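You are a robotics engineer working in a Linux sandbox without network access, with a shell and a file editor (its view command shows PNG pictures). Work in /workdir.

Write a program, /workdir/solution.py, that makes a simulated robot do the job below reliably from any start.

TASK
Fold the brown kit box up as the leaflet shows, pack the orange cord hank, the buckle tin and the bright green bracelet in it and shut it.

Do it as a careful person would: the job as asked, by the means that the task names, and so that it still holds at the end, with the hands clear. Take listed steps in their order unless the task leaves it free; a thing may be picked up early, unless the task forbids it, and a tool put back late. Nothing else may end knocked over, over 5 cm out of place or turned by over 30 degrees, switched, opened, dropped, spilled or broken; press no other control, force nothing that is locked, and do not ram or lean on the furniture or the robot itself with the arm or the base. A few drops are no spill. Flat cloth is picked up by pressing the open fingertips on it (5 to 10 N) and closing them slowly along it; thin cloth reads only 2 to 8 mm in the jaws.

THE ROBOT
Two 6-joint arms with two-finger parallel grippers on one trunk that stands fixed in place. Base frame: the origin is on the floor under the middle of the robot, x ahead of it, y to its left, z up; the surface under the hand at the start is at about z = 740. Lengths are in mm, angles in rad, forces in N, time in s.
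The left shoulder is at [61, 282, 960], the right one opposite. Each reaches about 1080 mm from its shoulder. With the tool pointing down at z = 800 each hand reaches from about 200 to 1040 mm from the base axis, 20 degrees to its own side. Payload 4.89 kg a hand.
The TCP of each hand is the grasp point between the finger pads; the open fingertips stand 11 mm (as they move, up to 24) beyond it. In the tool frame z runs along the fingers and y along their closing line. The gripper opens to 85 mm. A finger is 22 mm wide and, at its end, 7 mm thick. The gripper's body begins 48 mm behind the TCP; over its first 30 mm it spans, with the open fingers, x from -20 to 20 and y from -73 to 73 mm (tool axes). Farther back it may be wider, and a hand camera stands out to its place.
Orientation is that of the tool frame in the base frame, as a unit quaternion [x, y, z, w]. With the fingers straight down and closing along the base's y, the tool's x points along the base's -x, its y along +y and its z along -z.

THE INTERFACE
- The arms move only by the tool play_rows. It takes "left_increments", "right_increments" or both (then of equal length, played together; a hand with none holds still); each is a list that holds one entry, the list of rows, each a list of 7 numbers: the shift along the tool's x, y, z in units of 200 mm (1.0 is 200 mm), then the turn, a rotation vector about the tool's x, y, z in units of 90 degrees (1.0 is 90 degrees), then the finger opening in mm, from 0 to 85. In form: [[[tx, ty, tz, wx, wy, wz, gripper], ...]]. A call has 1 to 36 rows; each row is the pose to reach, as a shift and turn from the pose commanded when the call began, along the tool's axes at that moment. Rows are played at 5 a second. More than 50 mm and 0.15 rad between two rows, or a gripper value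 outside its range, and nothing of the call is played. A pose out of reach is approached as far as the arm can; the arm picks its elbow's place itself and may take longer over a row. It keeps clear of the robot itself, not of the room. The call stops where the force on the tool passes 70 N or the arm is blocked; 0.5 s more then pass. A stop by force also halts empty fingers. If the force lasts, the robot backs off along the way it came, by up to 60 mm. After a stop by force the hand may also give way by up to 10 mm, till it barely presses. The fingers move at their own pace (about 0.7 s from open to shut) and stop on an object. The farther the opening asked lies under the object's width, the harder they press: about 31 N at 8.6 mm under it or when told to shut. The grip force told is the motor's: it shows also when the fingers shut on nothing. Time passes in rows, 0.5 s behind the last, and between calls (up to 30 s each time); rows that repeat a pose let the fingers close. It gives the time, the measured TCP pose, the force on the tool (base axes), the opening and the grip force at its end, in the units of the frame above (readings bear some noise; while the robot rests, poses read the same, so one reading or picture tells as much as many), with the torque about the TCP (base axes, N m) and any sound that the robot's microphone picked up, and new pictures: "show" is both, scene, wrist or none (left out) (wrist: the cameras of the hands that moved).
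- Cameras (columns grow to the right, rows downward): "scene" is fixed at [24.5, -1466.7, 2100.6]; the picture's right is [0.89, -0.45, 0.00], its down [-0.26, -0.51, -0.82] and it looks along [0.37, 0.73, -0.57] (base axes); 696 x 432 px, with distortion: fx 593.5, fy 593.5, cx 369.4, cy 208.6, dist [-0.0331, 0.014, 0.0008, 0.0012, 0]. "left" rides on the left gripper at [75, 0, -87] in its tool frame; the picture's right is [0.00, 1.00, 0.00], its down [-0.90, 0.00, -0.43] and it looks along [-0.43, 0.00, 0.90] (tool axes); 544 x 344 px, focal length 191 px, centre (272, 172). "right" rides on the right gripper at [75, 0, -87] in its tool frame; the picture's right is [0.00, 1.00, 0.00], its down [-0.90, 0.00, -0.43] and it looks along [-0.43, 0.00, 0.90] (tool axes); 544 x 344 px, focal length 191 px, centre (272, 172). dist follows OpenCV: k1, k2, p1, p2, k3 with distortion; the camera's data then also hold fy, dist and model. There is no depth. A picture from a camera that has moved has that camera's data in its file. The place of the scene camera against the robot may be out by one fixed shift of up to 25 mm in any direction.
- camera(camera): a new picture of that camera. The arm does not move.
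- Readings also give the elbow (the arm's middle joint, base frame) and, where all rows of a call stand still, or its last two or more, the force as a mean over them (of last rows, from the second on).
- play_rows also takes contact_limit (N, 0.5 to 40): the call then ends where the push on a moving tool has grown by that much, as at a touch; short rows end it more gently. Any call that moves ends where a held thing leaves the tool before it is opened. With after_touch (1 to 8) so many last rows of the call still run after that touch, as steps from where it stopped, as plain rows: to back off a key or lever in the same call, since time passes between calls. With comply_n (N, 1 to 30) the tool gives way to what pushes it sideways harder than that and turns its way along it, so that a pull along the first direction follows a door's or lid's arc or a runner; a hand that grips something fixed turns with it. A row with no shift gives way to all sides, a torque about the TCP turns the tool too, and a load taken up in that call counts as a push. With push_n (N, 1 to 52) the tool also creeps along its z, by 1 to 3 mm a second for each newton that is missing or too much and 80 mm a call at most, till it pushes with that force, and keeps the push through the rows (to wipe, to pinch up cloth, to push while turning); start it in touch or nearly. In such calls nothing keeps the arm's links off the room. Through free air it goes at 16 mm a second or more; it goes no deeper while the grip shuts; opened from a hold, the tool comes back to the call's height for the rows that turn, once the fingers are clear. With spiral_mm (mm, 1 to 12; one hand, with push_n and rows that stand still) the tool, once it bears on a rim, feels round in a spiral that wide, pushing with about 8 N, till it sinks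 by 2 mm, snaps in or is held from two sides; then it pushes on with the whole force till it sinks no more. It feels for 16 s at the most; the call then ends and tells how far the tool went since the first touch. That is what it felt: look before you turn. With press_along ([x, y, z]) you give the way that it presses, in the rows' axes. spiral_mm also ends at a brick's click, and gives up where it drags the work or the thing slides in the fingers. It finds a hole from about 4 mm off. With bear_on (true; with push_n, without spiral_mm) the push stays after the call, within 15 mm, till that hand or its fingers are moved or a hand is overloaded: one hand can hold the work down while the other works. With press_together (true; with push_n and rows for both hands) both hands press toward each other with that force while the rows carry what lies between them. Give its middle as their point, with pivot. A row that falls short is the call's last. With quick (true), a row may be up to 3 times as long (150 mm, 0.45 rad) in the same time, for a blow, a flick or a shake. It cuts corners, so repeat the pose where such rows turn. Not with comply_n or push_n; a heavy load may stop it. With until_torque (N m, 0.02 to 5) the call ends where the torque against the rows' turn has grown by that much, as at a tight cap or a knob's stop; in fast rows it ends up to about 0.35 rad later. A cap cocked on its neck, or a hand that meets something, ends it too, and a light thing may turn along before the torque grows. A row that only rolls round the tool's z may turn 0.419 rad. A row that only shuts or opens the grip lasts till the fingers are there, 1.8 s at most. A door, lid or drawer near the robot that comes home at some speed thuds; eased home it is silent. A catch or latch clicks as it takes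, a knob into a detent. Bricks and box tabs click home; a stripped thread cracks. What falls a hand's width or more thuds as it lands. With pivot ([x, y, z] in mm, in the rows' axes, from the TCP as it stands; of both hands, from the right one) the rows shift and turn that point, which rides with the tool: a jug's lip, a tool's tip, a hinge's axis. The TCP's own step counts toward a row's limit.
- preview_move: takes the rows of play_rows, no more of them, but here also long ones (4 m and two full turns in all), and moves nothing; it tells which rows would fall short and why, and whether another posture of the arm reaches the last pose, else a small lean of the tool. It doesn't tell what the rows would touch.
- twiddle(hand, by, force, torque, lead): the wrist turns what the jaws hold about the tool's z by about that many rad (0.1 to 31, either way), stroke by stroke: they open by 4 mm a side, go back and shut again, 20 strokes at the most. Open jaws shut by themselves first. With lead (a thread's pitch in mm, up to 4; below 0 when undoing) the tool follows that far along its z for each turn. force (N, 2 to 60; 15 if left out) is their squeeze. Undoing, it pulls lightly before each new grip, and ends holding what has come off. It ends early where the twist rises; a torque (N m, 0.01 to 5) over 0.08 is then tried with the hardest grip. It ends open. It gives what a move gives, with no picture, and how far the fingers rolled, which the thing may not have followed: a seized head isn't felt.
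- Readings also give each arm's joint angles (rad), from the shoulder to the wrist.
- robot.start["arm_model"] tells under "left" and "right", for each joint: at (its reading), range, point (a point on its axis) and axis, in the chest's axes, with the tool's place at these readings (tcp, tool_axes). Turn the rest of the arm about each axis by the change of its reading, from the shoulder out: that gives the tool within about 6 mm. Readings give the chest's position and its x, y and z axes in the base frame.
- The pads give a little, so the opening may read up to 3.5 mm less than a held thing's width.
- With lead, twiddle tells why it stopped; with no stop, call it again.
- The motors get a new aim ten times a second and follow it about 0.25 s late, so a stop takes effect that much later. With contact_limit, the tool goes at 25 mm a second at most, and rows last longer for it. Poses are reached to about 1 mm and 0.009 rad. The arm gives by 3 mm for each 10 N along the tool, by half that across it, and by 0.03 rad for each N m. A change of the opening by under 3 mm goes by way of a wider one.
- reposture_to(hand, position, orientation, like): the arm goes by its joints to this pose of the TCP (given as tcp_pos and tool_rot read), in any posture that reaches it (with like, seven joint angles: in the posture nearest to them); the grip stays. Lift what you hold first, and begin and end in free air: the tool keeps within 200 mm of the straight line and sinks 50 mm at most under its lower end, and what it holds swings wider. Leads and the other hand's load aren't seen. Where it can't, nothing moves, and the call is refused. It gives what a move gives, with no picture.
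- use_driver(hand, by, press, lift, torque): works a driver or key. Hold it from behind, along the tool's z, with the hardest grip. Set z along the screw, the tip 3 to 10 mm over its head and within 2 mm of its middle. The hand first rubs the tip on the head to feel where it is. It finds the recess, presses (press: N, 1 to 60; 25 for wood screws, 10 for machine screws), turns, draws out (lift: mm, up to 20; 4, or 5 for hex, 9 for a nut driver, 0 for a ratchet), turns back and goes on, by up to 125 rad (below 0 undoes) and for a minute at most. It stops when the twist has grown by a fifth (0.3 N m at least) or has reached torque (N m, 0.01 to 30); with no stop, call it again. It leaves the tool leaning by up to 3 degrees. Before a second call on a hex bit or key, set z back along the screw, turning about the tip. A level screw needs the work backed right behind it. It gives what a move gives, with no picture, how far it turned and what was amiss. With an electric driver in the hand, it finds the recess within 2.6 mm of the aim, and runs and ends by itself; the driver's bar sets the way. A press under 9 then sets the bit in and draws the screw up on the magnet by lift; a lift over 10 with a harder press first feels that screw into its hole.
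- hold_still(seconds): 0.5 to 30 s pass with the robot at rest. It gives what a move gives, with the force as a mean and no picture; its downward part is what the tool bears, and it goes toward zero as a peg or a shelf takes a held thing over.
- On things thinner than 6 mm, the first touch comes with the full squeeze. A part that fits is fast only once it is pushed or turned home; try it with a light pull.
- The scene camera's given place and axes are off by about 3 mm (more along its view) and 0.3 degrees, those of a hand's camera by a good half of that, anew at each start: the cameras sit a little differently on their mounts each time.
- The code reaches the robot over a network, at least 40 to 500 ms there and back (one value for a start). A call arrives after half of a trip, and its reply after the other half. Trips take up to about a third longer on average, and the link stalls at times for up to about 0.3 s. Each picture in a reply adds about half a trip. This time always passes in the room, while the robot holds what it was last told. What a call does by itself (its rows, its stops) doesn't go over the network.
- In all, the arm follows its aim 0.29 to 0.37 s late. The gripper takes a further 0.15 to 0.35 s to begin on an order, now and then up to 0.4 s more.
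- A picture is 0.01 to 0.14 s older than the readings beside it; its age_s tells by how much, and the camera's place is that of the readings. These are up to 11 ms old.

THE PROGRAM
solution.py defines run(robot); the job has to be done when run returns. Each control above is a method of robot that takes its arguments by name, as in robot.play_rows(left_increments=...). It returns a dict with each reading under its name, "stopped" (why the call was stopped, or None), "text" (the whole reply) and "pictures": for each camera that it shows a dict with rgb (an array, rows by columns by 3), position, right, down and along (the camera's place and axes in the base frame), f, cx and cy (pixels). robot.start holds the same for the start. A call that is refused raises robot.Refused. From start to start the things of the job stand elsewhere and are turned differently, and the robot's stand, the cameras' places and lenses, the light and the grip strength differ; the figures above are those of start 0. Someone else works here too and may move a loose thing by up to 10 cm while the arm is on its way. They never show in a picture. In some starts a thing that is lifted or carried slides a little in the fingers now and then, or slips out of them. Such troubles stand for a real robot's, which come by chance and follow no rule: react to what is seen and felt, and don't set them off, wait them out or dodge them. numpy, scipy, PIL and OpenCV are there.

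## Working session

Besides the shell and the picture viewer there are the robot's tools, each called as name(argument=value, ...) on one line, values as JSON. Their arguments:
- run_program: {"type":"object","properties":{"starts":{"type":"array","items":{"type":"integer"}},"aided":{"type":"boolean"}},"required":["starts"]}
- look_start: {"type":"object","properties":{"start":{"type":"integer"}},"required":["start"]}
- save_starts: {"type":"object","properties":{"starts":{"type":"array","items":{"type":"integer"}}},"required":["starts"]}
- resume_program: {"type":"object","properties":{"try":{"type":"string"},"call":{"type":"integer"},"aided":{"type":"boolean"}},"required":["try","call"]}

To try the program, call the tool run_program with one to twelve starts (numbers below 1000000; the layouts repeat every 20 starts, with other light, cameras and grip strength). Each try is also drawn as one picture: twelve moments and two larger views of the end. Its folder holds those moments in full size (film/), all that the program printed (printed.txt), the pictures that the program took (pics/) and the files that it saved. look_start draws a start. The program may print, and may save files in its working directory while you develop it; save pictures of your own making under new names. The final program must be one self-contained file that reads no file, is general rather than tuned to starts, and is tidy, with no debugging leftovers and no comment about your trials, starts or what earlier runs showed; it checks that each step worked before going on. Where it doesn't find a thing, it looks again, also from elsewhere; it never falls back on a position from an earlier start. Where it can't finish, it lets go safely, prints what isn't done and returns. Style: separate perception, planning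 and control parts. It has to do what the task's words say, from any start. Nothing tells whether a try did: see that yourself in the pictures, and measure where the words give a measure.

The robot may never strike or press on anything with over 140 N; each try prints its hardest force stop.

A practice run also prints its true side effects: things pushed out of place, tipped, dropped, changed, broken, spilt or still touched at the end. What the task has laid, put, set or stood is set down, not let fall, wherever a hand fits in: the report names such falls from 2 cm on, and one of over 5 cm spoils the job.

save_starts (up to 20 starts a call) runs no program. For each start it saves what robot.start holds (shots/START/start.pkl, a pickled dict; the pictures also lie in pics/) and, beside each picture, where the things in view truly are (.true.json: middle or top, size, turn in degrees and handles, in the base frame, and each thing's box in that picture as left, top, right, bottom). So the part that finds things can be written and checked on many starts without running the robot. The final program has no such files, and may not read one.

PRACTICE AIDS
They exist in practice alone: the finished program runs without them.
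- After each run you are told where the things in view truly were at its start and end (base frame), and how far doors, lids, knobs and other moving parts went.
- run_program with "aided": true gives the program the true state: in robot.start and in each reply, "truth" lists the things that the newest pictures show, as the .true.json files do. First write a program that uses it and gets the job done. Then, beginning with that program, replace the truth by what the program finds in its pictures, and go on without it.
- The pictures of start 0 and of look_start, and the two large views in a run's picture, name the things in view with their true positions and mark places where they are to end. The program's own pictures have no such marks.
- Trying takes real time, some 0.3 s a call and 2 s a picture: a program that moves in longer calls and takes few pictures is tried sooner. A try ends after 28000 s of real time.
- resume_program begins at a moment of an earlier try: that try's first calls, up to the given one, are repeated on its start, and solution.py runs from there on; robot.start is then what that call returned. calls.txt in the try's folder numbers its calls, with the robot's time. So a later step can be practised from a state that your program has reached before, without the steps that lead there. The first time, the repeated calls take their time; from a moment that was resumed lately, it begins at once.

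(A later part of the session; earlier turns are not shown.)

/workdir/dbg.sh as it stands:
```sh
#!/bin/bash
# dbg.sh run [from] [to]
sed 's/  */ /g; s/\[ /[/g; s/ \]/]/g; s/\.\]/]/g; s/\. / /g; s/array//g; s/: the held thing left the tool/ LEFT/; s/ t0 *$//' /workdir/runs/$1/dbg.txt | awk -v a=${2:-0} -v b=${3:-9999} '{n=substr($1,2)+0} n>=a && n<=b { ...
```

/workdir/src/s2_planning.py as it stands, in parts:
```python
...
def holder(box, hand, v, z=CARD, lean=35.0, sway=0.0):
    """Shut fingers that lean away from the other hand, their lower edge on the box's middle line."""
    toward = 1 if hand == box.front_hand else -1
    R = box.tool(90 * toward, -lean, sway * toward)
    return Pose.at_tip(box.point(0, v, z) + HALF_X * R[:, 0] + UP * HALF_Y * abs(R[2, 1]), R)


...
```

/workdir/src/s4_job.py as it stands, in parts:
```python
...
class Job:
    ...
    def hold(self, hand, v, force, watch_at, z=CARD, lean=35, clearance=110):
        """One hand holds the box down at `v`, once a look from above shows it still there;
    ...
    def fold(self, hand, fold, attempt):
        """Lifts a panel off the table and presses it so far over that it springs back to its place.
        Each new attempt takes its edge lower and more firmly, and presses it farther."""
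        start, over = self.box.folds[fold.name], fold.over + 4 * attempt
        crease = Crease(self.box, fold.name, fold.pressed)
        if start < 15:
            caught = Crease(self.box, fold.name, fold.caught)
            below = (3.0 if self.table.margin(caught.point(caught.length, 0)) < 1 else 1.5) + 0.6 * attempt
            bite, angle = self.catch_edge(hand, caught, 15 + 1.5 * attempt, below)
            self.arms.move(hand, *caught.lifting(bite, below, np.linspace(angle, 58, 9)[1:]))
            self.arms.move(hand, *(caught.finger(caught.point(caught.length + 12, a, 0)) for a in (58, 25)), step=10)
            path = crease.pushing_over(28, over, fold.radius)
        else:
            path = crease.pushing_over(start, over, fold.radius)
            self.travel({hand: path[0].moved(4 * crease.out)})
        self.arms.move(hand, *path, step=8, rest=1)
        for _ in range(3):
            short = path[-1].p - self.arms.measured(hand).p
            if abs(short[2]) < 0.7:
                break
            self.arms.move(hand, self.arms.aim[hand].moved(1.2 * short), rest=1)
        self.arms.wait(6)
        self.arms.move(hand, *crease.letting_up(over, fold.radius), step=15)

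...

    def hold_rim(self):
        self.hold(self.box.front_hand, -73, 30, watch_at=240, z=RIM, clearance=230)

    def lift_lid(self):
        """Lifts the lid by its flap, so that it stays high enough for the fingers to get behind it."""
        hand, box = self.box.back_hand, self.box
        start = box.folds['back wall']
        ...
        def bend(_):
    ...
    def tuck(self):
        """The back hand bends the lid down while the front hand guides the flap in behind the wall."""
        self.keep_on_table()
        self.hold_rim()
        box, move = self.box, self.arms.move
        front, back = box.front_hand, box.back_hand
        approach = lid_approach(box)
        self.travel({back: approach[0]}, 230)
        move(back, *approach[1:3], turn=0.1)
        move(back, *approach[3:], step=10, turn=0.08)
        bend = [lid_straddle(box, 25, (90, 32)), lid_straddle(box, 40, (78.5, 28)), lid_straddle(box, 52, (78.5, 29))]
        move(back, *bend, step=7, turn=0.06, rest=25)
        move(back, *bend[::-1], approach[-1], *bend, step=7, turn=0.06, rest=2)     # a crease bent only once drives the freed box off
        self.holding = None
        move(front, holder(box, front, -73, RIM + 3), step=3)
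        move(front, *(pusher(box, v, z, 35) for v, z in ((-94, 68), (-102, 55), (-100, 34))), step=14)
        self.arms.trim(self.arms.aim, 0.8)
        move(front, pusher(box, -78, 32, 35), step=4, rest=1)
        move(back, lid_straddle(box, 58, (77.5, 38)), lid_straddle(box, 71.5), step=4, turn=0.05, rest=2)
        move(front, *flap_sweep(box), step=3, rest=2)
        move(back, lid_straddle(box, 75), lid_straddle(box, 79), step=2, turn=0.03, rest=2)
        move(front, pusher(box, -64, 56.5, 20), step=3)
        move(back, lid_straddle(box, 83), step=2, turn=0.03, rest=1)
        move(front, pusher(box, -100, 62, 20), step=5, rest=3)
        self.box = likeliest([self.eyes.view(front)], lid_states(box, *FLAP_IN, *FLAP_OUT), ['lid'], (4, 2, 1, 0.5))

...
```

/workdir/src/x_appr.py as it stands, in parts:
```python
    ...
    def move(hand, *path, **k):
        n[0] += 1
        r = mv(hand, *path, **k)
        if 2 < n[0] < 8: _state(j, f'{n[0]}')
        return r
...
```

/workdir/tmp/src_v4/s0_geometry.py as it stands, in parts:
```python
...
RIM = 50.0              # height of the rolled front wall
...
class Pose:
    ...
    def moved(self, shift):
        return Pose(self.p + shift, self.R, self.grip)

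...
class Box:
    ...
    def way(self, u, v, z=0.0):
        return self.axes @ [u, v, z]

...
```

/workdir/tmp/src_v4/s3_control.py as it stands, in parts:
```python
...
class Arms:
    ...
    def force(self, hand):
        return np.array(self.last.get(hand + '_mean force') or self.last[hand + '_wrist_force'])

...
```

```bash
cd /workdir && for r in 078_start126 078_start120 078_start124; do ./dbg.sh $r | grep -E -- '--|!!|bw:|end'; echo; done
```

```text
#252  box lr [673.3 0.6] -90.4 q0.92 err[0.3 0.4] -0.4 t0 bw:42 lid:7 |bw=43 fw=90 iw=84 lbe=94 lfe=90 ls=90 lid=6 rbe=97 rfe=90 rs=91 wt=95
#278  !! carry stopped in row 12 (left hand) LEFT; the commanded pose is now the measured one
#318  -- held F[-74.3 49.5] f[-1.1 30] B[240.2 219.4] f[-0 0.2] | lid=6 lf=62 box[1 2.4]
#323  -- 3 F[-74.8 49.4] f[-1.9 30] B[52.9 52.5] f[2.3 1.1] | bw=91 lid=47 lf=62 box[1 3.4] t1
#325  -- 4 F[-74.8 49.4] f[-2.2 30] B[51.5 52.5] f[2.6 0.6] | bw=91 lid=50 lf=62 box[1 3.4] t1
#327  -- 5 F[-74.5 52] f[0.3 -0.1] B[50.5 52.5] f[-0.3 1.4] | bw=91 lid=47 lf=62 box[-3 1.4]
#329  -- 6 F[-118.2 20.9] f[0.2 0.2] B[50.7 52.4] f[0.6 2.9] | bw=91 lid=46 lf=62 box[-3 1.4]
#332  -- 7 F[-96.4 18.8] f[-2.4 0.4] B[50 50.5] f[2 0.4] | bw=91 lid=51 lf=62 box[-0 1.4]
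#356  end wt=94 cpu 26

#209  box lr [675.7 -3] 89.6 q0.88 err[-0.3 1] -0.4 t0 bw:43 lid:1 |bw=43 fw=90 iw=84 lbe=93 lfe=90 ls=91 rbe=95 rfe=90 rs=90 wt=95
#255  -- held B[240.2 219.6] f[-0.1 -0] F[-73.6 48.9] f[-0.7 30] | lid=0 lf=58 box[-0 1.2]
#260  -- 3 B[49.6 52.8] f[2.4 1] F[-74 48.9] f[-1.2 29.8] | bw=91 lid=47 lf=58 box[-0 2.2]
#262  -- 4 B[49.2 52.9] f[2.4 0.6] F[-74 48.9] f[-1.5 29.6] | bw=91 lid=49 lf=58 box[-0 2.2]
#264  -- 5 B[48.8 53.3] f[0.7 2.3] F[-73.5 53.7] f[-0.3 0.7] | bw=91 lid=49 lf=58 box[-1 1.2]
#266  -- 6 B[48.9 53.1] f[1.2 1.2] F[-118.2 21.5] f[0 0] | bw=91 lid=49 lf=58 box[-1 1.2]
#269  -- 7 B[50.2 50.1] f[1.6 0.7] F[-96.9 19.8] f[-2.8 0.1] | bw=91 lid=51 lf=58 box[-1 2.2]
#289  end wt=95 cpu 24

#253  box lr [675.5 -2.7] 90.9 q0.86 err[-0.5 0.3] -0.1 t0 bw:42 lid:8 |bw=43 fw=90 iw=86 lbe=93 lfe=90 ls=90 lid=6 rbe=93 rfe=90 rs=91 wt=93
#286  -- held B[240.7 219.6] f[-0.3 0.3] F[-72 49.3] f[0.9 30.3] | lid=6 lf=59 box[1 2.4]
#292  -- 3 B[52.2 51.3] f[2.5 1] F[-72.5 49.2] f[-0.2 30.4] | bw=91 lid=48 lf=59 box[1 2.4] t1
#294  -- 4 B[52.1 51] f[2 0.7] F[-72.5 49.2] f[-0.5 30.1] | bw=91 lid=50 lf=59 box[1 2.4] t1
#296  -- 5 B[51.6 50.7] f[0.4 1.3] F[-72.7 53] f[-0.1 -0.2] | bw=91 lid=49 lf=59 box[-1 1.4]
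#298  -- 6 B[51.6 50.6] f[0 1.8] F[-118 22.1] f[-0.1 0.1] | bw=91 lid=49 lf=59 box[-2 1.4]
#301  -- 7 B[49.6 51.1] f[1 1.1] F[-95.8 19.5] f[-2.6 -0.4] | bw=91 lid=51 lf=59 box[1 1.4]
#321  end wt=95 cpu 25
```

```bash
cd /workdir && python3 - <<'EOF'
p='src/s4_job.py'; s=open(p).read()
s=s.replace('''    def hold_rim(self):
        self.hold(self.box.front_hand, -73, 30, watch_at=240, z=RIM, clearance=230)
''','''    def hold_rim(self):
        """Holds the box by its front rim, and pushes a little inward so that its back stays down."""
        hand = self.box.front_hand
        self.hold(hand, -75, 30, watch_at=240, z=RIM, clearance=230)
        self.arms.move(hand, self.arms.aim[hand].moved(self.box.way(0, 2)))
''')
s=s.replace("holder(box, front, -73, RIM + 3)","holder(box, front, -74, RIM + 3)")
open(p,'w').write(s)
EOF
./mk.sh x_appr.py
```

```text
1830 ../solution.py
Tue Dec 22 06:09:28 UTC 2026
```

run_program(starts=[126,120,108,123], aided=true)

```text
start 126: the program ran to its end; ended at 771 s after 336 calls; force stops 0; side effects: none; picture: runs/079_start126/film.png
truly, at the start (base frame, mm): brown kit box middle [831.0, 86.0, 741.0], turned 176.0 degrees; orange cord hank middle [970.0, 308.0, 750.0], turned -16.0 degrees; brown kit box inside top [831.0, 84.0, 743.0], turned 176.0 degrees; buckle tin middle [751.0, -286.0, 749.0], turned -148.0 degrees; bright green bracelet middle [924.0, -295.0, 749.0], turned 74.0 degrees; brown kit box right front ear middle [729.0, 196.0, 741.0], turned to -0.0 degrees (shut 90.0, open 0.0); brown kit box inner wall middle [843.0, 239.0, 741.0], turned to 0.0 degrees (shut 90.0, open 0.0); brown kit box wall top middle [841.0, 212.0, 741.0], turned to -0.0 degrees (shut 90.0, open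 0.0); brown kit box front wall middle [839.0, 186.0, 741.0], turned to -0.0 degrees (shut 90.0, open 0.0); brown kit box lid flap middle [809.0, -199.0, 741.0], turned to 0.0 degrees (shut 90.0, open 0.0); brown kit box right side middle [721.0, 94.0, 741.0], turned to 0.0 degrees (shut 90.0, open 0.0); brown kit box right lid wing middle [716.0, -104.0, 741.0], turned to 0.0 degrees (shut 90.0, open 0.0); brown kit box left front ear middle [949.0, 179.0, 741.0], turned to -0.0 degrees (shut 90.0, open 0.0); brown kit box lid middle [816.0, -109.0, 741.0], turned to 0.0 degrees (shut 90.0, open 0.0); brown kit box right back ear middle [714.0, -5.0, 741.0], turned to 0.0 degrees (shut 90.0, open 0.0); brown kit box left side middle [941.0, 77.0, 741.0], turned to 0.0 degrees (shut 90.0, open 0.0)
truly, at the end (base frame, mm): brown kit box inside top [673.0, 1.0, 743.0], turned -180.0 degrees; buckle tin middle [758.0, -361.0, 749.0], turned -148.0 degrees; bright green bracelet middle [924.0, -295.0, 749.0], turned 74.0 degrees; brown kit box wall top middle [673.0, 76.0, 788.0], turned to 91.0 degrees (shut 90.0, open 0.0)
truly, parts that move: brown kit box right front ear turns from 90 (shut) to 0 (open) degrees: -0 at the start, -61.1 to 162.5 on the way, 89.6 at the end; brown kit box inner wall turns from 90 (shut) to 0 (open) degrees: 0 at the start, 0 to 109.2 on the way, 88.1 at the end; brown kit box wall top turns from 90 (shut) to 0 (open) degrees: -0 at the start, -0 to 97.4 on the way, 91 at the end; brown kit box front wall turns from 90 (shut) to 0 (open) degrees: -0 at the start, -0 to 91.2 on the way, 89.4 at the end; brown kit box lid flap turns from 90 (shut) to 0 (open) degrees: 0 at the start, 0 to 113.2 on the way, 85.9 at the end; brown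 kit box right side turns from 90 (shut) to 0 (open) degrees: 0 at the start, -1.8 to 155.4 on the way, 91.3 at the end; brown kit box right lid wing turns from 90 (shut) to 0 (open) degrees: 0 at the start, -0.3 to 159.2 on the way, 94.1 at the end; brown kit box left front ear turns from 90 (shut) to 0 (open) degrees: -0 at the start, -67.8 to 166.6 on the way, 89.6 at the end
The box is folded, packed and shut.

start 120: the program ran to its end; ended at 801 s after 278 calls; force stops 0; side effects: none; picture: runs/079_start120/film.png
truly, at the start (base frame, mm): brown kit box middle [821.0, 51.0, 741.0], turned -10.0 degrees; orange cord hank middle [889.0, 453.0, 750.0], turned -51.0 degrees; brown kit box inside top [821.0, 52.0, 743.0], turned -10.0 degrees; buckle tin middle [809.0, -230.0, 749.0], turned 167.0 degrees; bright green bracelet middle [942.0, -225.0, 749.0], turned -32.0 degrees; brown kit box left lid wing middle [756.0, 263.0, 741.0], turned to 0.0 degrees (shut 90.0, open 0.0); brown kit box left back ear middle [729.0, 167.0, 741.0], turned to 0.0 degrees (shut 90.0, open 0.0); brown kit box lid middle [854.0, 243.0, 741.0], turned to 0.0 degrees (shut 90.0, open 0.0); brown kit box lid flap middle [869.0, 332.0, 741.0], turned to 0.0 degrees (shut 90.0, open 0.0); brown kit box back wall middle [838.0, 150.0, 741.0], turned to -0.0 degrees (shut 90.0, open 0.0); brown kit box left side middle [712.0, 69.0, 741.0], turned to 0.0 degrees (shut 90.0, open 0.0); brown kit box inner wall middle [795.0, -101.0, 741.0], turned to 0.0 degrees (shut 90.0, open 0.0); brown kit box wall top middle [799.0, -75.0, 741.0], turned to -0.0 degrees (shut 90.0, open 0.0); brown kit box right lid wing middle [953.0, 229.0, 741.0], turned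 to 0.0 degrees (shut 90.0, open 0.0); brown kit box front wall middle [804.0, -48.0, 741.0], turned to -0.0 degrees (shut 90.0, open 0.0); brown kit box left front ear middle [695.0, -32.0, 741.0], turned to -0.0 degrees (shut 90.0, open 0.0)
truly, at the end (base frame, mm): brown kit box inside top [677.0, -9.0, 743.0], turned -1.0 degrees; buckle tin middle [809.0, -230.0, 749.0], turned 167.0 degrees; bright green bracelet middle [942.0, -225.0, 749.0], turned -32.0 degrees; brown kit box wall top middle [676.0, -84.0, 789.0], turned to 89.7 degrees (shut 90.0, open 0.0)
truly, parts that move: brown kit box left lid wing turns from 90 (shut) to 0 (open) degrees: 0 at the start, 0 to 159.4 on the way, 94.2 at the end; brown kit box left back ear turns from 90 (shut) to 0 (open) degrees: 0 at the start, -53.9 to 166.5 on the way, 89.4 at the end; brown kit box lid turns from 90 (shut) to 0 (open) degrees: 0 at the start, -0.2 to 93.8 on the way, 93.8 at the end; brown kit box lid flap turns from 90 (shut) to 0 (open) degrees: 0 at the start, 0 to 109.7 on the way, 85.8 at the end; brown kit box back wall turns from 90 (shut) to 0 (open) degrees: -0 at the start, -0.8 to 90.7 on the way, 87.4 at the end; brown kit box left side turns from 90 (shut) to 0 (open) degrees: 0 at the start, -0.3 to 153.2 on the way, 90.2 at the end; brown kit box inner wall turns from 90 (shut) to 0 (open) degrees: 0 at the start, 0 to 109.4 on the way, 89.5 at the end; brown kit box wall top turns from 90 (shut) to 0 (open) degrees: -0 at the start, -0 to 97.5 on the way, 89.7 at the end
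The box is folded, packed and shut.

start 108: the program ran to its end; ended at 852 s after 337 calls; force stops 0; side effects: none; picture: runs/079_start108/film.png
truly, at the start (base frame, mm): brown kit box middle [780.0, 58.0, 741.0], turned 11.0 degrees; orange cord hank middle [885.0, 441.0, 750.0], turned 74.0 degrees; brown kit box inside top [779.0, 59.0, 743.0], turned 11.0 degrees; buckle tin middle [790.0, -182.0, 749.0], turned -62.0 degrees; bright green bracelet middle [781.0, -310.0, 749.0], turned -130.0 degrees; brown kit box left lid wing middle [645.0, 234.0, 741.0], turned to 0.0 degrees (shut 90.0, open 0.0); brown kit box left back ear middle [653.0, 135.0, 741.0], turned to 0.0 degrees (shut 90.0, open 0.0); brown kit box left front ear middle [691.0, -63.0, 741.0], turned to -0.0 degrees (shut 90.0, open 0.0); brown kit box lid middle [743.0, 250.0, 741.0], turned to 0.0 degrees (shut 90.0, open 0.0); brown kit box lid flap middle [726.0, 338.0, 741.0], turned to 0.0 degrees (shut 90.0, open 0.0); brown kit box left side middle [672.0, 37.0, 741.0], turned to 0.0 degrees (shut 90.0, open 0.0); brown kit box back wall middle [761.0, 156.0, 741.0], turned to -0.0 degrees (shut 90.0, open 0.0); brown kit box inner wall middle [809.0, -93.0, 741.0], turned to 0.0 degrees (shut 90.0, open 0.0); brown kit box wall top middle [804.0, -67.0, 741.0], turned to -0.0 degrees (shut 90.0, open 0.0)
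truly, at the end (base frame, mm): brown kit box inside top [672.0, -5.0, 743.0], turned -1.0 degrees; buckle tin middle [861.0, -240.0, 749.0], turned -63.0 degrees; bright green bracelet middle [781.0, -310.0, 749.0], turned -130.0 degrees; brown kit box wall top middle [671.0, -81.0, 789.0], turned to 89.8 degrees (shut 90.0, open 0.0)
truly, parts that move: brown kit box left lid wing turns from 90 (shut) to 0 (open) degrees: 0 at the start, 0 to 159.7 on the way, 94.2 at the end; brown kit box left back ear turns from 90 (shut) to 0 (open) degrees: 0 at the start, -51.7 to 162.8 on the way, 89.4 at the end; brown kit box left front ear turns from 90 (shut) to 0 (open) degrees: -0 at the start, -51.7 to 163.5 on the way, 89.6 at the end; brown kit box lid turns from 90 (shut) to 0 (open) degrees: 0 at the start, -0.2 to 93.9 on the way, 93.9 at the end; brown kit box lid flap turns from 90 (shut) to 0 (open) degrees: 0 at the start, 0 to 107.9 on the way, 85.8 at the end; brown kit box left side turns from 90 (shut) to 0 (open) degrees: 0 at the start, -0.4 to 153 on the way, 89.4 at the end; brown kit box back wall turns from 90 (shut) to 0 (open) degrees: -0 at the start, -0.3 to 90.9 on the way, 87.4 at the end; brown kit box inner wall turns from 90 (shut) to 0 (open) degrees: 0 at the start, 0 to 108.7 on the way, 89.3 at the end
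The box is folded, packed and shut.

start 123: the program ran to its end; ended at 722 s after 283 calls; force stops 0; side effects: none; picture: runs/079_start123/film.png
truly, at the start (base frame, mm): brown kit box middle [774.0, 43.0, 741.0], turned 159.0 degrees; orange cord hank middle [866.0, 345.0, 750.0], turned -116.0 degrees; brown kit box inside top [774.0, 41.0, 743.0], turned 159.0 degrees; buckle tin middle [709.0, -350.0, 749.0], turned 14.0 degrees; bright green bracelet middle [967.0, -113.0, 749.0], turned -45.0 degrees; brown kit box right front ear middle [709.0, 178.0, 741.0], turned to -0.0 degrees (shut 90.0, open 0.0); brown kit box lid flap middle [670.0, -223.0, 741.0], turned to 0.0 degrees (shut 90.0, open 0.0); brown kit box right side middle [672.0, 83.0, 741.0], turned to -0.0 degrees (shut 90.0, open 0.0); brown kit box lid middle [703.0, -139.0, 741.0], turned to -0.0 degrees (shut 90.0, open 0.0); brown kit box right lid wing middle [609.0, -105.0, 741.0], turned to 0.0 degrees (shut 90.0, open 0.0); brown kit box left lid wing middle [795.0, -178.0, 741.0], turned to 0.0 degrees (shut 90.0, open 0.0); brown kit box inner wall middle [830.0, 186.0, 741.0], turned to 0.0 degrees (shut 90.0, open 0.0); brown kit box wall top middle [821.0, 161.0, 741.0], turned to -0.0 degrees (shut 90.0, open 0.0); brown kit box back wall middle [738.0, -51.0, 741.0], turned to -0.0 degrees (shut 90.0, open 0.0); brown kit box front wall middle [811.0, 136.0, 741.0], turned to -0.0 degrees (shut 90.0, open 0.0); brown kit box right back ear middle [636.0, -10.0, 741.0], turned to 0.0 degrees (shut 90.0, open 0.0)
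truly, at the end (base frame, mm): brown kit box inside top [688.0, 3.0, 743.0], turned -180.0 degrees; buckle tin middle [717.0, -400.0, 749.0], turned 14.0 degrees; bright green bracelet middle [967.0, -113.0, 749.0], turned -45.0 degrees; brown kit box wall top middle [688.0, 79.0, 789.0], turned to 89.0 degrees (shut 90.0, open 0.0)
truly, parts that move: brown kit box right front ear turns from 90 (shut) to 0 (open) degrees: -0 at the start, -61 to 162.8 on the way, 89.6 at the end; brown kit box lid flap turns from 90 (shut) to 0 (open) degrees: 0 at the start, 0 to 112.6 on the way, 86 at the end; brown kit box right side turns from 90 (shut) to 0 (open) degrees: -0 at the start, -2.3 to 155.3 on the way, 91.3 at the end; brown kit box lid turns from 90 (shut) to 0 (open) degrees: -0 at the start, -0.3 to 93.7 on the way, 93.7 at the end; brown kit box right lid wing turns from 90 (shut) to 0 (open) degrees: 0 at the start, -2.7 to 159.3 on the way, 93.7 at the end; brown kit box left lid wing turns from 90 (shut) to 0 (open) degrees: 0 at the start, 0 to 158.3 on the way, 93.4 at the end; brown kit box inner wall turns from 90 (shut) to 0 (open) degrees: 0 at the start, 0 to 109.5 on the way, 90.2 at the end; brown kit box wall top turns from 90 (shut) to 0 (open) degrees: -0 at the start, -0 to 97.7 on the way, 89 at the end
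The box is folded, packed and shut.
```

```bash
cd /workdir && for r in 079_start126 079_start120 079_start108 079_start123; do ./dbg.sh $r | grep -E -- '--|!!|bw:|end'; echo; done
```

```text
#247  box lr [674.2 -3] -89.8 q0.85 err[0.2 1] 0.2 t0 bw:43 lid:9 |bw=43 fw=90 iw=88 lbe=94 lfe=90 ls=91 lid=8 rbe=94 rfe=90 rs=91 wt=91
#295  -- held F[-74.2 49.5] f[-2 28] B[240.7 220.5] f[0.2 0.1] | lid=8 lf=55 box[1.6 1.4]
#301  -- 3 F[-74.6 49.3] f[-2 27.4] B[53.2 51.7] f[2.4 0.8] | bw=91 lid=48 lf=55 box[1.6 3.4] t1
#303  -- 4 F[-75 48.6] f[-3.2 25.8] B[53.4 52.2] f[2 0.3] | bw=91 lid=49 lf=55 box[1.6 2.4]
#305  -- 5 F[-75.6 55.2] f[0.1 -0.7] B[53.1 52.1] f[0.4 1.7] | bw=91 lid=48 lf=55 box[0.6 1.4]
#307  -- 6 F[-119.6 23.4] f[-0.3 -1.2] B[53.2 52] f[0.5 1.7] | bw=91 lid=48 lf=55 box[0.6 1.4]
#310  -- 7 F[-96.1 18.9] f[-2.1 -0.1] B[50.6 51.3] f[2.5 0.8] | bw=91 lid=50 lf=55 box[0.6 1.4]
#336  end wt=91 cpu 12

#200  box lr [676.4 -2] 89.3 q0.90 err[-0.6 1.9] 0.3 t0 bw:44 lid:1 |bw=44 fw=90 iw=90 lbe=95 lfe=90 ls=90 rbe=94 rfe=90 rs=90 wt=90
#245  -- held B[242.2 219] f[-0.5 -0.5] F[-74 49.5] f[-0.8 30.2] | lid=0 lf=59 box[0.2 1.4]
#250  -- 3 B[51.3 50.6] f[2.4 1] F[-73.4 49.6] f[-1.2 29.5] | bw=91 lid=48 lf=59 box[0.2 2.4]
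#252  -- 4 B[50.9 50.6] f[2.3 0.3] F[-73.4 49.6] f[-0.8 29.9] | bw=91 lid=51 lf=59 box[0.2 2.4]
#254  -- 5 B[50.5 50.7] f[0.9 1.1] F[-74.2 52.9] f[-0 -0.5] | bw=91 lid=49 lf=59 box[-1.8 1.4]
#256  -- 6 B[50.7 50.8] f[0.6 1.6] F[-118.3 22] f[0 -0.1] | bw=91 lid=49 lf=59 box[-1.8 1.4]
#258  -- 7 B[51 50.6] f[1.8 1] F[-96.8 19.2] f[-2.6 0.2] | bw=91 lid=50 lf=59 box[-0.8 1.4]
#278  end wt=90 cpu 13

#250  box lr [676 1.9] 89.7 q0.88 err[0 -0.1] -0.3 t0 bw:41 lid:16 |bw=44 fw=90 iw=89 lbe=94 lfe=91 ls=89 lid=12 rbe=94 rfe=91 rs=90 wt=90
#302  -- held B[242.2 220.4] f[0.2 -0.6] F[-73.1 49.5] f[-1.2 29.7] | lid=12 lf=56 box[1.3 1.4]
#308  -- 3 B[52.1 49.5] f[2.4 1] F[-73.4 49.3] f[-2.3 29.4] | bw=91 lid=50 lf=56 box[1.3 2.4]
#310  -- 4 B[52.8 49.5] f[1.8 0.9] F[-73.4 49.3] f[-2.6 29.6] | bw=91 lid=51 lf=56 box[1.3 2.4]
#312  -- 5 B[51.9 49.8] f[-0.1 1.8] F[-73.8 53.1] f[-0.2 -0.5] | bw=91 lid=51 lf=56 box[1.3 1.4]
#314  -- 6 B[52 49.8] f[0.6 1.4] F[-115.9 21.2] f[-0.1 0.4] | bw=91 lid=51 lf=56 box[0.3 1.4]
#317  -- 7 B[50.6 51.3] f[2 0.9] F[-100 19.5] f[-2.5 0.2] | bw=91 lid=48 lf=56 box[-3.8 1.4]
#337  end wt=90 cpu 13

#219  box lr [689.7 -1.6] -90.4 q0.89 err[0.7 0.6] -0.4 t0 bw:44 lid:2 |bw=43 fw=90 iw=90 lbe=94 lfe=90 ls=90 lid=3 rbe=94 rfe=90 rs=91 wt=89
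#249  -- held F[-74.9 48.3] f[-3.4 27.9] B[240.8 219.1] f[0.1 0.4] | lid=3 lf=63 box[1.6 1.3]
#254  -- 3 F[-75.2 48.1] f[-4 27.1] B[51.1 52.5] f[3.3 0.7] | bw=91 lid=48 lf=63 box[2.6 2.3] t1
#256  -- 4 F[-75.3 48.1] f[-4.4 27] B[50.4 51.4] f[2.8 0.3] | bw=91 lid=52 lf=63 box[2.6 2.3] t1
#258  -- 5 F[-73.6 53.2] f[0.1 0] B[50.2 51] f[0.9 3] | bw=91 lid=51 lf=63 box[1.6 1.3]
#260  -- 6 F[-118.5 22.3] f[-0.4 0.8] B[50.4 50.9] f[0.9 1.9] | bw=91 lid=51 lf=63 box[1.6 1.3]
#263  -- 7 F[-96.4 19.4] f[-2.1 1.6] B[50 51.1] f[0.9 1.3] | bw=91 lid=50 lf=63 box[-0.4 1.3]
#283  end wt=89 cpu 12
```

```bash
cd /workdir && python3 - <<'EOF'
p='src/s4_job.py'; s=open(p).read()
s=s.replace("            if abs(short[2]) < 0.7:\n","            if abs(short[2]) < 0.7 or np.linalg.norm(self.arms.force(hand)) > 27:\n")
s=s.replace('''        move(back, *bend[::-1], approach[-1], *bend, step=7, turn=0.06, rest=2)     # a crease bent only once drives the freed box off
        self.holding = None
''','''        move(back, *bend[::-1], approach[-1], *bend, step=7, turn=0.06, rest=2)
        self.holding = None
''')
s=s.replace('''        """The back hand bends the lid down while the front hand guides the flap in behind the wall."""''','''        """The back hand bends the lid down while the front hand guides the flap in behind the wall.
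        The lid is bent twice before the rim is let go, as a fresh crease would drive the box off."""''')
open(p,'w').write(s)
EOF
cp -r src tmp/src_v5; ./mk.sh final; cat src/s0_geometry.py src/s1_perception.py
```

```text
1717 ../solution.py
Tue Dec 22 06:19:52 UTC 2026
"""Folds the kit box, packs the hank, the tin and the bracelet in it and shuts it.

The parts, in order: geometry, perception, planning, control, and the job's steps.
Lengths are in mm, angles in degrees, forces in N.
"""
import itertools
import re
from collections import namedtuple

import cv2
import numpy as np
from scipy.spatial.transform import Rotation as Rot


class Setback(Exception):
    """A step that did not work and could not be put right."""


# ======================================================================================
# Geometry: the hands, the box and the things
# ======================================================================================

HANDS = ('left', 'right')
SIDE = {'left': 1, 'right': -1}
OTHER = {'left': 'right', 'right': 'left'}
UP = np.array([0.0, 0.0, 1.0])
TIP = 24.0              # shut fingertips beyond the TCP
HALF_X = 11.0           # half the width of a finger
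HALF_Y = 7.0            # half the thickness of the shut fingertips
CAMERA = np.array([75.0, 0.0, -87.0])
CARD = 3.0              # thickness of the card
RIM = 50.0              # height of the rolled front wall
NEAR, FAR = -1, 1
FRONT, BACK = -1, 1

Kind = namedtuple('Kind', 'length width height')
KINDS = {'bracelet': Kind(70.0, 64.0, 18.0), 'tin': Kind(50.0, 50.0, 19.0), 'hank': Kind(104.0, 29.0, 20.0)}
Thing = namedtuple('Thing', 'name centre heading')      # centre: on what it lies on; heading: of its length
Panel = namedtuple('Panel', 'parent hinge out outline')


def cosd(a):
    return np.cos(np.radians(a))


def sind(a):
    return np.sin(np.radians(a))


def wrap(a, period=360.0):
    return (a + period / 2) % period - period / 2


def towards(heading):
    return np.array([cosd(heading), sind(heading), 0.0])


def heading_of(way):
    return np.degrees(np.arctan2(way[1], way[0]))


def rotation(axis, angle):
    """The matrix that turns about a unit axis."""
    x, y, z = axis
    cross = np.array([[0, -z, y], [z, 0, -x], [-y, x, 0]])
    return np.eye(3) + sind(angle) * cross + (1 - cosd(angle)) * cross @ cross


def tool_axes(heading, lean=0.0, sway=0.0):
    """A tool pointing down with its camera toward `heading`; its top leans toward the
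    camera by `lean` and to the camera's left by `sway`."""
    ahead, left = towards(heading), towards(heading + 90)
    upright = np.column_stack([ahead, -left, -UP])
    return Rot.from_rotvec(np.radians(lean * left - sway * ahead)).as_matrix() @ upright


def tip_reach(opening):
    """How far the fingertips stand beyond the TCP: they draw back on their links as they open."""
    link, shut = 57.15, -5.4
    sine = sind(shut) + opening / 2 / link
    return TIP - link * (cosd(shut) - np.sqrt(1 - sine * sine))


class Pose:
    """A TCP position and tool axes in the base frame, with a finger opening."""

    def __init__(self, p, R, grip=0.0):
        self.p, self.R, self.grip = np.array(p, float), R, float(grip)

    @staticmethod
    def at_tip(tip, R, grip=0.0):
        """The pose that has the middle between the fingertips at `tip`."""
        return Pose(tip - tip_reach(grip) * R[:, 2], R, grip)

    @property
    def tip(self):
        return self.p + TIP * self.R[:, 2]

    def moved(self, shift):
        return Pose(self.p + shift, self.R, self.grip)

    def gripping(self, grip):
        return Pose(self.p, self.R, grip)


def side_name(su):
    return 'near side' if su == NEAR else 'far side'


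def wing_name(su):
    return 'near wing' if su == NEAR else 'far wing'


def ear_name(su, sv):
    return ('near' if su == NEAR else 'far') + (' front ear' if sv == FRONT else ' back ear')


def blank_panels():
    """The flat blank in the box's frame, parents first: each panel's crease (a point on it and
    the heading in which the panel leaves it) and its outline."""
    def whole(*half):
        return [*half, *[(-u, v) for u, v in reversed(half)]]

    panels = {
        'base': Panel(None, (0, 0), 0, whole((86.5, -76.5), (86.5, 76.5))),
        'front wall': Panel('base', (0, -76.5), 270, whole((87.5, -76.5), (87.5, -123.5))),
        'wall top': Panel('front wall', (0, -123.5), 270, whole((87.5, -123.5), (87.5, -130.3))),
        'inner wall': Panel('wall top', (0, -130.3), 270, whole(
            (83.5, -130.3), (81, -175), (63, -175), (63, -178), (32, -178), (32, -175))),
        'back wall': Panel('base', (0, 76.5), 90, whole((86, 76.5), (86, 123.7))),
        'lid': Panel('back wall', (0, 123.7), 90, whole((82, 123.7), (82, 266.6))),
        'flap': Panel('lid', (0, 266.6), 90, whole((77.5, 266.6), (66, 306))),
    }
    for su in (NEAR, FAR):
        def sided(*outline):
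            return [(su * u, v) for u, v in outline]

        out = 90 - 90 * su
        panels[side_name(su)] = Panel('base', (su * 86.5, 0), out, sided(
            (86.5, -73.3), (133.5, -73.3), (133.5, 73.3), (86.5, 73.3)))
        panels[ear_name(su, FRONT)] = Panel(side_name(su), (su * 110, -73.3), 270, sided(
            (89.5, -73.3), (131.5, -73.3), (131.5, -113), (121, -132.5), (89.5, -132.5)))
        panels[ear_name(su, BACK)] = Panel(side_name(su), (su * 110, 73.3), 90, sided(
            (89.5, 73.3), (131.5, 73.3), (131.5, 109), (121, 127.5), (89.5, 127.5)))
        panels[wing_name(su)] = Panel('lid', (su * 82, 200), out, sided(
            (82, 131), (93.7, 133.3), (105, 145), (113.7, 158), (120.7, 172), (121, 246), (82, 261)))
    return panels


PANELS = blank_panels()


class Box:
    """Where the box is and how far each panel is folded. Its frame has the origin on the table
    under the middle of the base, u away from the robot, v from the front wall to the lid, z up."""

    def __init__(self, origin, heading, folds=None):
        self.origin, self.heading = np.array(origin, float), wrap(heading)
        self.folds = {name: 0.0 for name in PANELS} | (folds or {})
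        self.flip = 1 if self.heading > 0 else -1
        self.axes = np.column_stack([towards(heading - 90 * self.flip), towards(heading), UP])
        self.front_hand, self.back_hand = HANDS[::-self.flip]

    def folded(self, folds):
        return Box(self.origin, self.heading, self.folds | folds)

    def point(self, u, v, z=0.0):
        return self.origin + self.axes @ [u, v, z]

    def way(self, u, v, z=0.0):
        return self.axes @ [u, v, z]

    def local(self, p):
        return (np.asarray(p) - self.origin) @ self.axes

    def tool(self, heading, lean=0.0, sway=0.0):
        return tool_axes(heading_of(self.axes @ towards(heading)), lean, sway * self.flip)

    def frames(self):
        """For each panel, the turn and shift that take its flat middle plane to the base frame."""
        frames = {}
        for name, panel in PANELS.items():
            R, shift = frames[panel.parent] if panel.parent else (self.axes, self.point(0, 0, CARD / 2))
            turn, hinge = rotation(towards(panel.out - 90), self.folds[name]), np.array([*panel.hinge, 0.0])
            frames[name] = R @ turn, shift + R @ (hinge - turn @ hinge)
        return frames

    def faces(self):
        """The outlines of both faces of every panel."""
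        return [np.array(PANELS[name].outline) @ R[:, :2].T + shift + z * R[:, 2]
                for name, (R, shift) in self.frames().items() for z in (-CARD / 2, CARD / 2)]


# ======================================================================================
# Perception: the table, the box and the things, from the hand cameras
# ======================================================================================

MAP_STEP = 2.0
MAP_X, MAP_Y = np.arange(400, 1250, MAP_STEP), np.arange(-750, 750, MAP_STEP)


def log_colours(picture):
    return np.log(cv2.GaussianBlur(picture['rgb'].astype(np.float32), (0, 0), 0.5) + 12)


def table_tint(picture):
    """The table's colour in this camera: what is clearly bluer than the black gripper."""
    logs = log_colours(picture)
    warmth = logs[..., 0] - logs[..., 2]
    return np.median(logs[warmth <= max(np.median(warmth[-12:]) - 0.2, warmth.min())], axis=0)


def sample(image, pixels, outside=np.nan):
    """Values of `image` at an array of pixel places."""
    pixels = pixels.astype(np.float32)
    return cv2.remap(image.astype(np.float32), pixels[..., 0], pixels[..., 1], cv2.INTER_LINEAR,
                     borderMode=cv2.BORDER_CONSTANT, borderValue=outside)


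def disc(radius):
    return cv2.getStructuringElement(cv2.MORPH_ELLIPSE, (2 * radius + 1,) * 2)


class View:
    """A hand camera's picture, its colours told against the table's."""

    def __init__(self, picture, hand, tint, mount):
        self.hand, self.mount = hand, mount
        self.position, self.f = np.array(picture['position'], float), picture['f']
        self.axes = np.array([picture['right'], picture['down'], picture['along']], float)
        self.centre = np.array([picture['cx'], picture['cy']]) - 0.5
        logs = log_colours(picture) - tint
        self.warmth = logs[..., 0] - logs[..., 2]
        self.green = logs[..., 1] - (logs[..., 0] + logs[..., 2]) / 2
        self.light = logs.mean(2)
        self.contrast = np.exp(logs[..., 0]) - np.exp(logs[..., 2] + 0.36)
        self.table = (self.warmth < 0.17) & (np.abs(self.green) < 0.12)
        self.card = (self.warmth > 0.63) & (self.warmth < 1.25) & (np.abs(self.green - 0.04) < 0.09)
        dark = (self.light < -0.55) & (np.abs(self.warmth - 0.35) < 0.17) & (self.green < 0.09)
        self.hidden = cv2.dilate(cv2.morphologyEx(dark.astype(np.uint8), cv2.MORPH_OPEN, disc(2)), disc(3)) > 0
        self.evidence = np.where(self.card, 1.0, np.where(self.hidden, 0.0, -1.0)).astype(np.float32)

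    def project(self, points):
        """Pixel places of points; `mount` is the camera's small shift and turn on its bracket."""
        local = (points - self.position) @ self.axes.T - self.mount[:3]
        local = local + np.cross(local, np.radians(self.mount[3:]))
        return self.centre + self.f * local[..., :2] / np.maximum(local[..., 2:], 10.0)

    def from_above(self, image, xs, ys, z, outside=0.0):
        """`image` laid out on the level plane at height `z`; rows go with x, columns with y."""
        x, y = np.meshgrid(xs, ys, indexing='ij')
        return sample(image, self.project(np.dstack([x, y, np.full_like(x, z)])), outside)

    def silhouette(self, faces):
        mask = np.zeros(self.card.shape, np.uint8)
        corners = np.round(self.project(np.vstack(faces)) * 8).astype(np.int32)
        for polygon in np.split(corners, np.cumsum([len(face) for face in faces])[:-1]):
            cv2.fillPoly(mask, [polygon], 1, shift=3)
        return mask


def outline_samples(panel, spacing=4.0):
    """Points along a panel's outline (flat), the way it runs there, and which are off its crease."""
    points, ways = [], []
    corners = np.array([(u, v, 0.0) for u, v in panel.outline])
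    for a, b in zip(corners, np.roll(corners, -1, axis=0)):
        length = np.linalg.norm(b - a)
        for part in np.arange(2.5, length - 2.0, spacing) / length:
            points.append(a + part * (b - a))
            ways.append((b - a) / length)
    return np.array(points), np.array(ways), (np.array(points) - [*panel.hinge, 0]) @ towards(panel.out) > 1


SAMPLES = {name: outline_samples(panel) for name, panel in PANELS.items()}


def edge_points(box):
    """The outline samples of all panels in the base frame, as [face, sample], and their ways."""
    points, ways = [], []
    for name, (R, shift) in box.frames().items():
        flat, way, _ = SAMPLES[name]
        points.append([flat @ R.T + shift + z * R[:, 2] for z in (-CARD / 2, CARD / 2)])
        ways.append(way @ R.T)
    return np.concatenate(points, axis=1), np.vstack(ways)


def across(view, points, ways):
    """Pixel places of points on an edge, and the unit normals to the edge in the picture."""
    pixels = view.project(points)
    run = view.project(points + ways) - pixels
    return pixels, run[..., ::-1] * [1, -1] / np.maximum(np.linalg.norm(run, axis=-1, keepdims=True), 1e-6)


def agreement(views, box):
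    """Card pixels within the box's silhouette, less those that show something else."""
    faces = box.faces()
    return sum(float(view.evidence[view.silhouette(faces) > 0].sum()) for view in views)


def varied(box, loose, change):
    """The box with its x, y, heading and `loose` folds changed by these amounts."""
    folds = {name: box.folds[name] + angle for name, angle in zip(loose, change[3:])}
    return Box(box.origin + [*change[:2], 0], box.heading + change[2], box.folds | folds)


def climb(views, box, loose=(), steps=(32, 16, 8, 4, 2)):
    """Moves and folds the model, step by step, for as long as it covers the card better."""
    best = agreement(views, box)
    ways = np.diag([1.0, 1.0, 0.4] + [2.0] * len(loose))
    for step in steps:
        better = True
        while better:
            better = False
            for change in (*(step * ways), *(-step * ways)):
                trial = varied(box, loose, change)
                score = agreement(views, trial)
                if score > best + 2:
                    box, best, better = trial, score, True
    return best, box


def likeliest(views, boxes, loose=(), steps=(24, 10, 4, 2)):
    """Of these guesses, the one that covers the card best once it is moved and folded into place."""
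    return max((climb(views, box, loose, steps) for box in boxes), key=lambda pair: pair[0])[1]


Matches = namedtuple('Matches', 'face index normal seen expected')


def match_edges(view, box, span):
    """Pairs points of the model's silhouette with the edge of the card within `span` pixels."""
    points, ways = edge_points(box)
    pixels, normals = across(view, points, ways)
    mask = view.silhouette(box.faces())
    normal = np.vstack([normals[0], -normals[0]])
    index = np.tile(np.arange(len(ways)), 2)
    face = (np.sum((pixels[1] - pixels[0])[index] * normal, axis=1) > 0).astype(int)
    pixel = pixels[face, index]

    def profile(image, offsets):
        return sample(image, pixel[:, None] + np.multiply.outer(offsets, normal).swapaxes(0, 1))

    cover = profile(mask, np.array([-4, -2, 2, 3.5, 5.5]))
    offsets = np.arange(-span - 3, span + 3.1, 0.5)
    keep = (cover[:, :2] > 0.9).all(1) & (cover[:, 2:] < 0.1).all(1) & (profile(view.hidden, offsets) == 0).all(1)
    if not keep.any():
        return Matches(face[keep], index[keep], normal[keep], pixel[keep], 0)
    face, index, normal, pixel = face[keep], index[keep], normal[keep], pixel[keep]
    windows = np.lib.stride_tricks.sliding_window_view
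    warmth, contrast = (windows(profile(image, offsets), 13, axis=1) for image in (view.warmth, view.contrast))
    inside, outside = warmth[..., :5].mean(2), warmth[..., -5:].mean(2)
    fits = (inside > 0.62) & (outside < 0.6) & (inside - outside > 0.13)
    sharp = np.minimum(warmth[..., 3:6].mean(2), 0.8) - warmth[..., 7:10].mean(2)
    best = np.argmax(np.where(fits, sharp, -1), axis=1)
    rows = np.arange(len(best))
    step = contrast[rows, best]
    high, low = step[:, :4].mean(1, keepdims=True), step[:, -4:].mean(1, keepdims=True)
    share = np.clip((step[:, 3:10] - low) / np.maximum(high - low, 0.02), 0, 1)
    offset = offsets[best + 6] + 0.5 * share.sum(1) - 1.75
    found = fits[rows, best]
    return Matches(face[found], index[found], normal[found], (pixel + offset[:, None] * normal)[found], len(best))


def fit_edges(views, box, loose=(), calibrate=False):
    """Fits the box's place and `loose` folds to the card's edges, and with `calibrate` also the
    cameras' mounts. Returns the box and the share of its visible outline that was found."""
    mounts = list({view.hand: view.mount for view in views}.values()) if calibrate else []
    spread = np.array([5.0, 5.0, 2.0] + [6.0] * len(loose) + [1.5, 1.5, 1.5, 0.15, 0.15, 0.15] * len(mounts))
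    change = np.concatenate([np.zeros(3 + len(loose)), *mounts])

    def misses(change):
        for mount, values in zip(mounts, change[3 + len(loose):].reshape(-1, 6)):
            mount[:] = values
        points = edge_points(varied(box, loose, change))[0]
        return np.concatenate([np.sum((view.project(points[m.face, m.index]) - m.seen) * m.normal, axis=1)
                               for view, m in zip(views, matches)])

    for span in (6, 3, 2):
        matches = [match_edges(view, varied(box, loose, change), span) for view in views]
        for _ in range(4):
            slopes = np.column_stack([misses(change + 0.01 * way) for way in np.eye(len(change))])
            miss = misses(change)
            slopes = (slopes - miss[:, None]) / 0.01
            weighted = slopes.T / (1 + (3 * miss / span) ** 2)
            change = change - np.linalg.solve(weighted @ slopes + np.diag(spread ** -2),
                                              weighted @ miss + change / spread ** 2)
    found = np.sum(np.abs(misses(change)) < 1.2) / max(60, sum(m.expected for m in matches))
    return varied(box, loose, change), found


def search_box(views, table, former=None):
    """The box's rough place: the model is tried in all headings on the largest patch of card
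    over the table. A box that was seen before keeps its folds, and roughly its heading."""
    card = sum(view.from_above(view.card, MAP_X, MAP_Y, table.z) for view in views) > 0.5
    count, _, stats, centres = cv2.connectedComponentsWithStats((card & table.top).astype(np.uint8))
    if count < 2:
        return None
    column, row = centres[1 + np.argmax(stats[1:, cv2.CC_STAT_AREA])]
    middle = np.array([MAP_X[int(row)], MAP_Y[int(column)], table.z])
    headings, folds = (former.heading + np.arange(-30, 31, 15), former.folds) if former else (range(5, 360, 15), {})
    trials = [Box(middle - 50 * towards(heading), heading, folds) for heading in headings]
    return likeliest(views, sorted(trials, key=lambda box: -agreement(views, box))[:6])


def locate_box(views, box, loose=()):
    """The box's place and `loose` folds, from a guess; also the share of its outline found.
    A raised back wall and lid sag with time, so they are always fitted anew."""
    free = [*loose, *(name for name in ('back wall', 'lid') if box.folds['back wall'] > 10 and name not in loose)]
    fitted, found = fit_edges(views, box, free)
    if found < 0.75:
        fitted = climb(views, box)[1]
    for name in loose:
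        expected = box.folds[name]
        angle = max(np.arange(0.0, 100.0, 6.0), key=lambda angle: (
            agreement(views, fitted.folded({name: angle})) - 1.5 * abs(angle - expected)))
        if abs(angle - fitted.folds[name]) > 9:
            fitted = fitted.folded({name: angle})
    if free and found < 0.75:
        fitted = climb(views, fitted, free, steps=(4, 2))[1]
    return fit_edges(views, fitted, free)


def fold_by_outline(views, box, name, angles):
    """Of `angles`, the fold at which the panel's cut edges lie on the clearest edges in the
    pictures. This also tells panels that stand in front of other card."""
    flat, way, cut = SAMPLES[name]
    scores = []
    for angle in angles:
        R, shift = box.folded({name: angle}).frames()[name]
        steps = []
        for view in views:
            pixels, normals = across(view, flat[cut] @ R.T + shift, way[cut] @ R.T)
            line = pixels[:, None] + np.multiply.outer(np.arange(-3, 3.1), normals).swapaxes(0, 1)
            step = np.ptp(sample(view.light, line), axis=1) + np.ptp(sample(view.warmth, line), axis=1)
            steps += list(np.minimum(step, 0.5)[(sample(view.hidden, line) == 0).all(1)])
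        scores.append(sum(steps) / (len(steps) + 8))
    return angles[int(np.argmax(scores))]


class Table:
    """The table top: its height, its extent, and the foot of whatever large stands on it."""

    def __init__(self, views, z):
        def seen(images):
            return np.max([view.from_above(image, MAP_X, MAP_Y, z) for view, image in zip(views, images)], 0) > 0.5

        self.z = z
        bare = cv2.morphologyEx(seen(view.table for view in views).astype(np.uint8), cv2.MORPH_OPEN, disc(3))
        count, labels, stats, _ = cv2.connectedComponentsWithStats(bare)
        cells = cv2.findNonZero(np.isin(labels, 1 + np.nonzero(stats[1:, cv2.CC_STAT_AREA] > 2500)[0]).astype(np.uint8))
        if cells is None:
            raise Setback('the table is not to be seen')
        self.top = cv2.fillConvexPoly(np.zeros_like(bare), cv2.convexHull(cells), 1) > 0
        self.inset = MAP_STEP * cv2.distanceTransform(np.pad(self.top, 1).astype(np.uint8), cv2.DIST_L2, 3)[1:-1, 1:-1]
        rows, columns = np.nonzero(self.top)
        self.near_edge = MAP_X[rows.min()]
        self.left_end = MAP_Y[columns[MAP_X[rows] < 900].max()]
        pale = seen((view.warmth > 0.2) & (view.warmth < 0.6) & (view.light > -0.1) for view in views)
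        pale = cv2.morphologyEx((pale & (self.inset > 10) & (bare == 0)).astype(np.uint8), cv2.MORPH_CLOSE, disc(3))
        rows, columns = np.nonzero(cv2.morphologyEx(pale, cv2.MORPH_OPEN, np.ones((5, 35), np.uint8))[::4, ::4])
        self.clutter = np.column_stack([MAP_X[4 * rows], MAP_Y[4 * columns], np.full(len(rows), z)])

    def margin(self, p):
        """How far a point lies within the table's edge."""
        return self.inset[np.abs(MAP_X - p[0]).argmin(), np.abs(MAP_Y - p[1]).argmin()]


def thing_mask(view, name):
    """The pixels that have this thing's colour."""
    if name == 'tin':
        return (view.warmth > 0.25) & (view.warmth < 0.63) & (view.green < 0.36) & ~view.hidden
    if name == 'hank':
        return (view.warmth > 1.15) & (view.green < 0.02)
    return (view.green > 0.29) & (view.warmth < 0.6)


def find_thing(view, name, z, near=None, within=160.0):
    """The thing as this picture shows it, whole and lying at height `z`, or None."""
    kind, step = KINDS[name], 2.0 if near is None else 1.0
    xs, ys = (MAP_X, MAP_Y) if near is None else (np.arange(c - within, c + within, step) for c in near[:2])
    level = z + kind.height * (0.8 if name == 'tin' else 0.55)
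    mask = (view.from_above(thing_mask(view, name), xs, ys, level) > 0.5).astype(np.uint8)
    ground = view.from_above(view.table | view.card, xs, ys, level)
    hidden = view.from_above(view.hidden, xs, ys, level, outside=1.0)
    mask = cv2.morphologyEx(mask, cv2.MORPH_CLOSE, disc(int(3 / step)))
    if name == 'tin':
        mask = cv2.morphologyEx(mask, cv2.MORPH_OPEN, disc(int(8 / step)))
    found = []
    for contour in cv2.findContours(mask, cv2.RETR_EXTERNAL, cv2.CHAIN_APPROX_NONE)[0]:
        if len(contour) * step < 100:
            continue
        body = cv2.fillConvexPoly(np.zeros_like(mask), cv2.convexHull(contour), 1)
        rows, columns = np.nonzero(body)
        points = np.column_stack([xs[rows], ys[columns]])
        ways = np.linalg.eigh(np.cov(points.T))[1][:, ::-1]
        length, width = np.ptp(points @ ways, axis=0)
        ring = (cv2.dilate(body, disc(int(11 / step))) > cv2.dilate(body, disc(int(5 / step))))
        odd = abs(length - kind.length) + abs(width - kind.width)
        if odd < 28 and length > 0.85 * kind.length and ground[ring].mean() > 0.6 and hidden[ring].mean() < 0.15:
            found.append((odd, Thing(name, np.array([*points.mean(0), z]), heading_of(ways[:, 0]))))
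    return min(found, key=lambda pair: pair[0])[1] if found else None


class Eyes:
    """Takes pictures, and keeps what is known of each hand camera."""

    def __init__(self, robot):
        self.robot = robot
        self.tints = {}
        self.mounts = {hand: np.zeros(6) for hand in HANDS}

    def view(self, hand):
        picture = self.robot.camera(camera=hand)['pictures'][hand]
        if hand not in self.tints:
            self.tints[hand] = table_tint(picture)
        return View(picture, hand, self.tints[hand], self.mounts[hand])

    def views(self, hands=HANDS):
        return [self.view(hand) for hand in hands]
```

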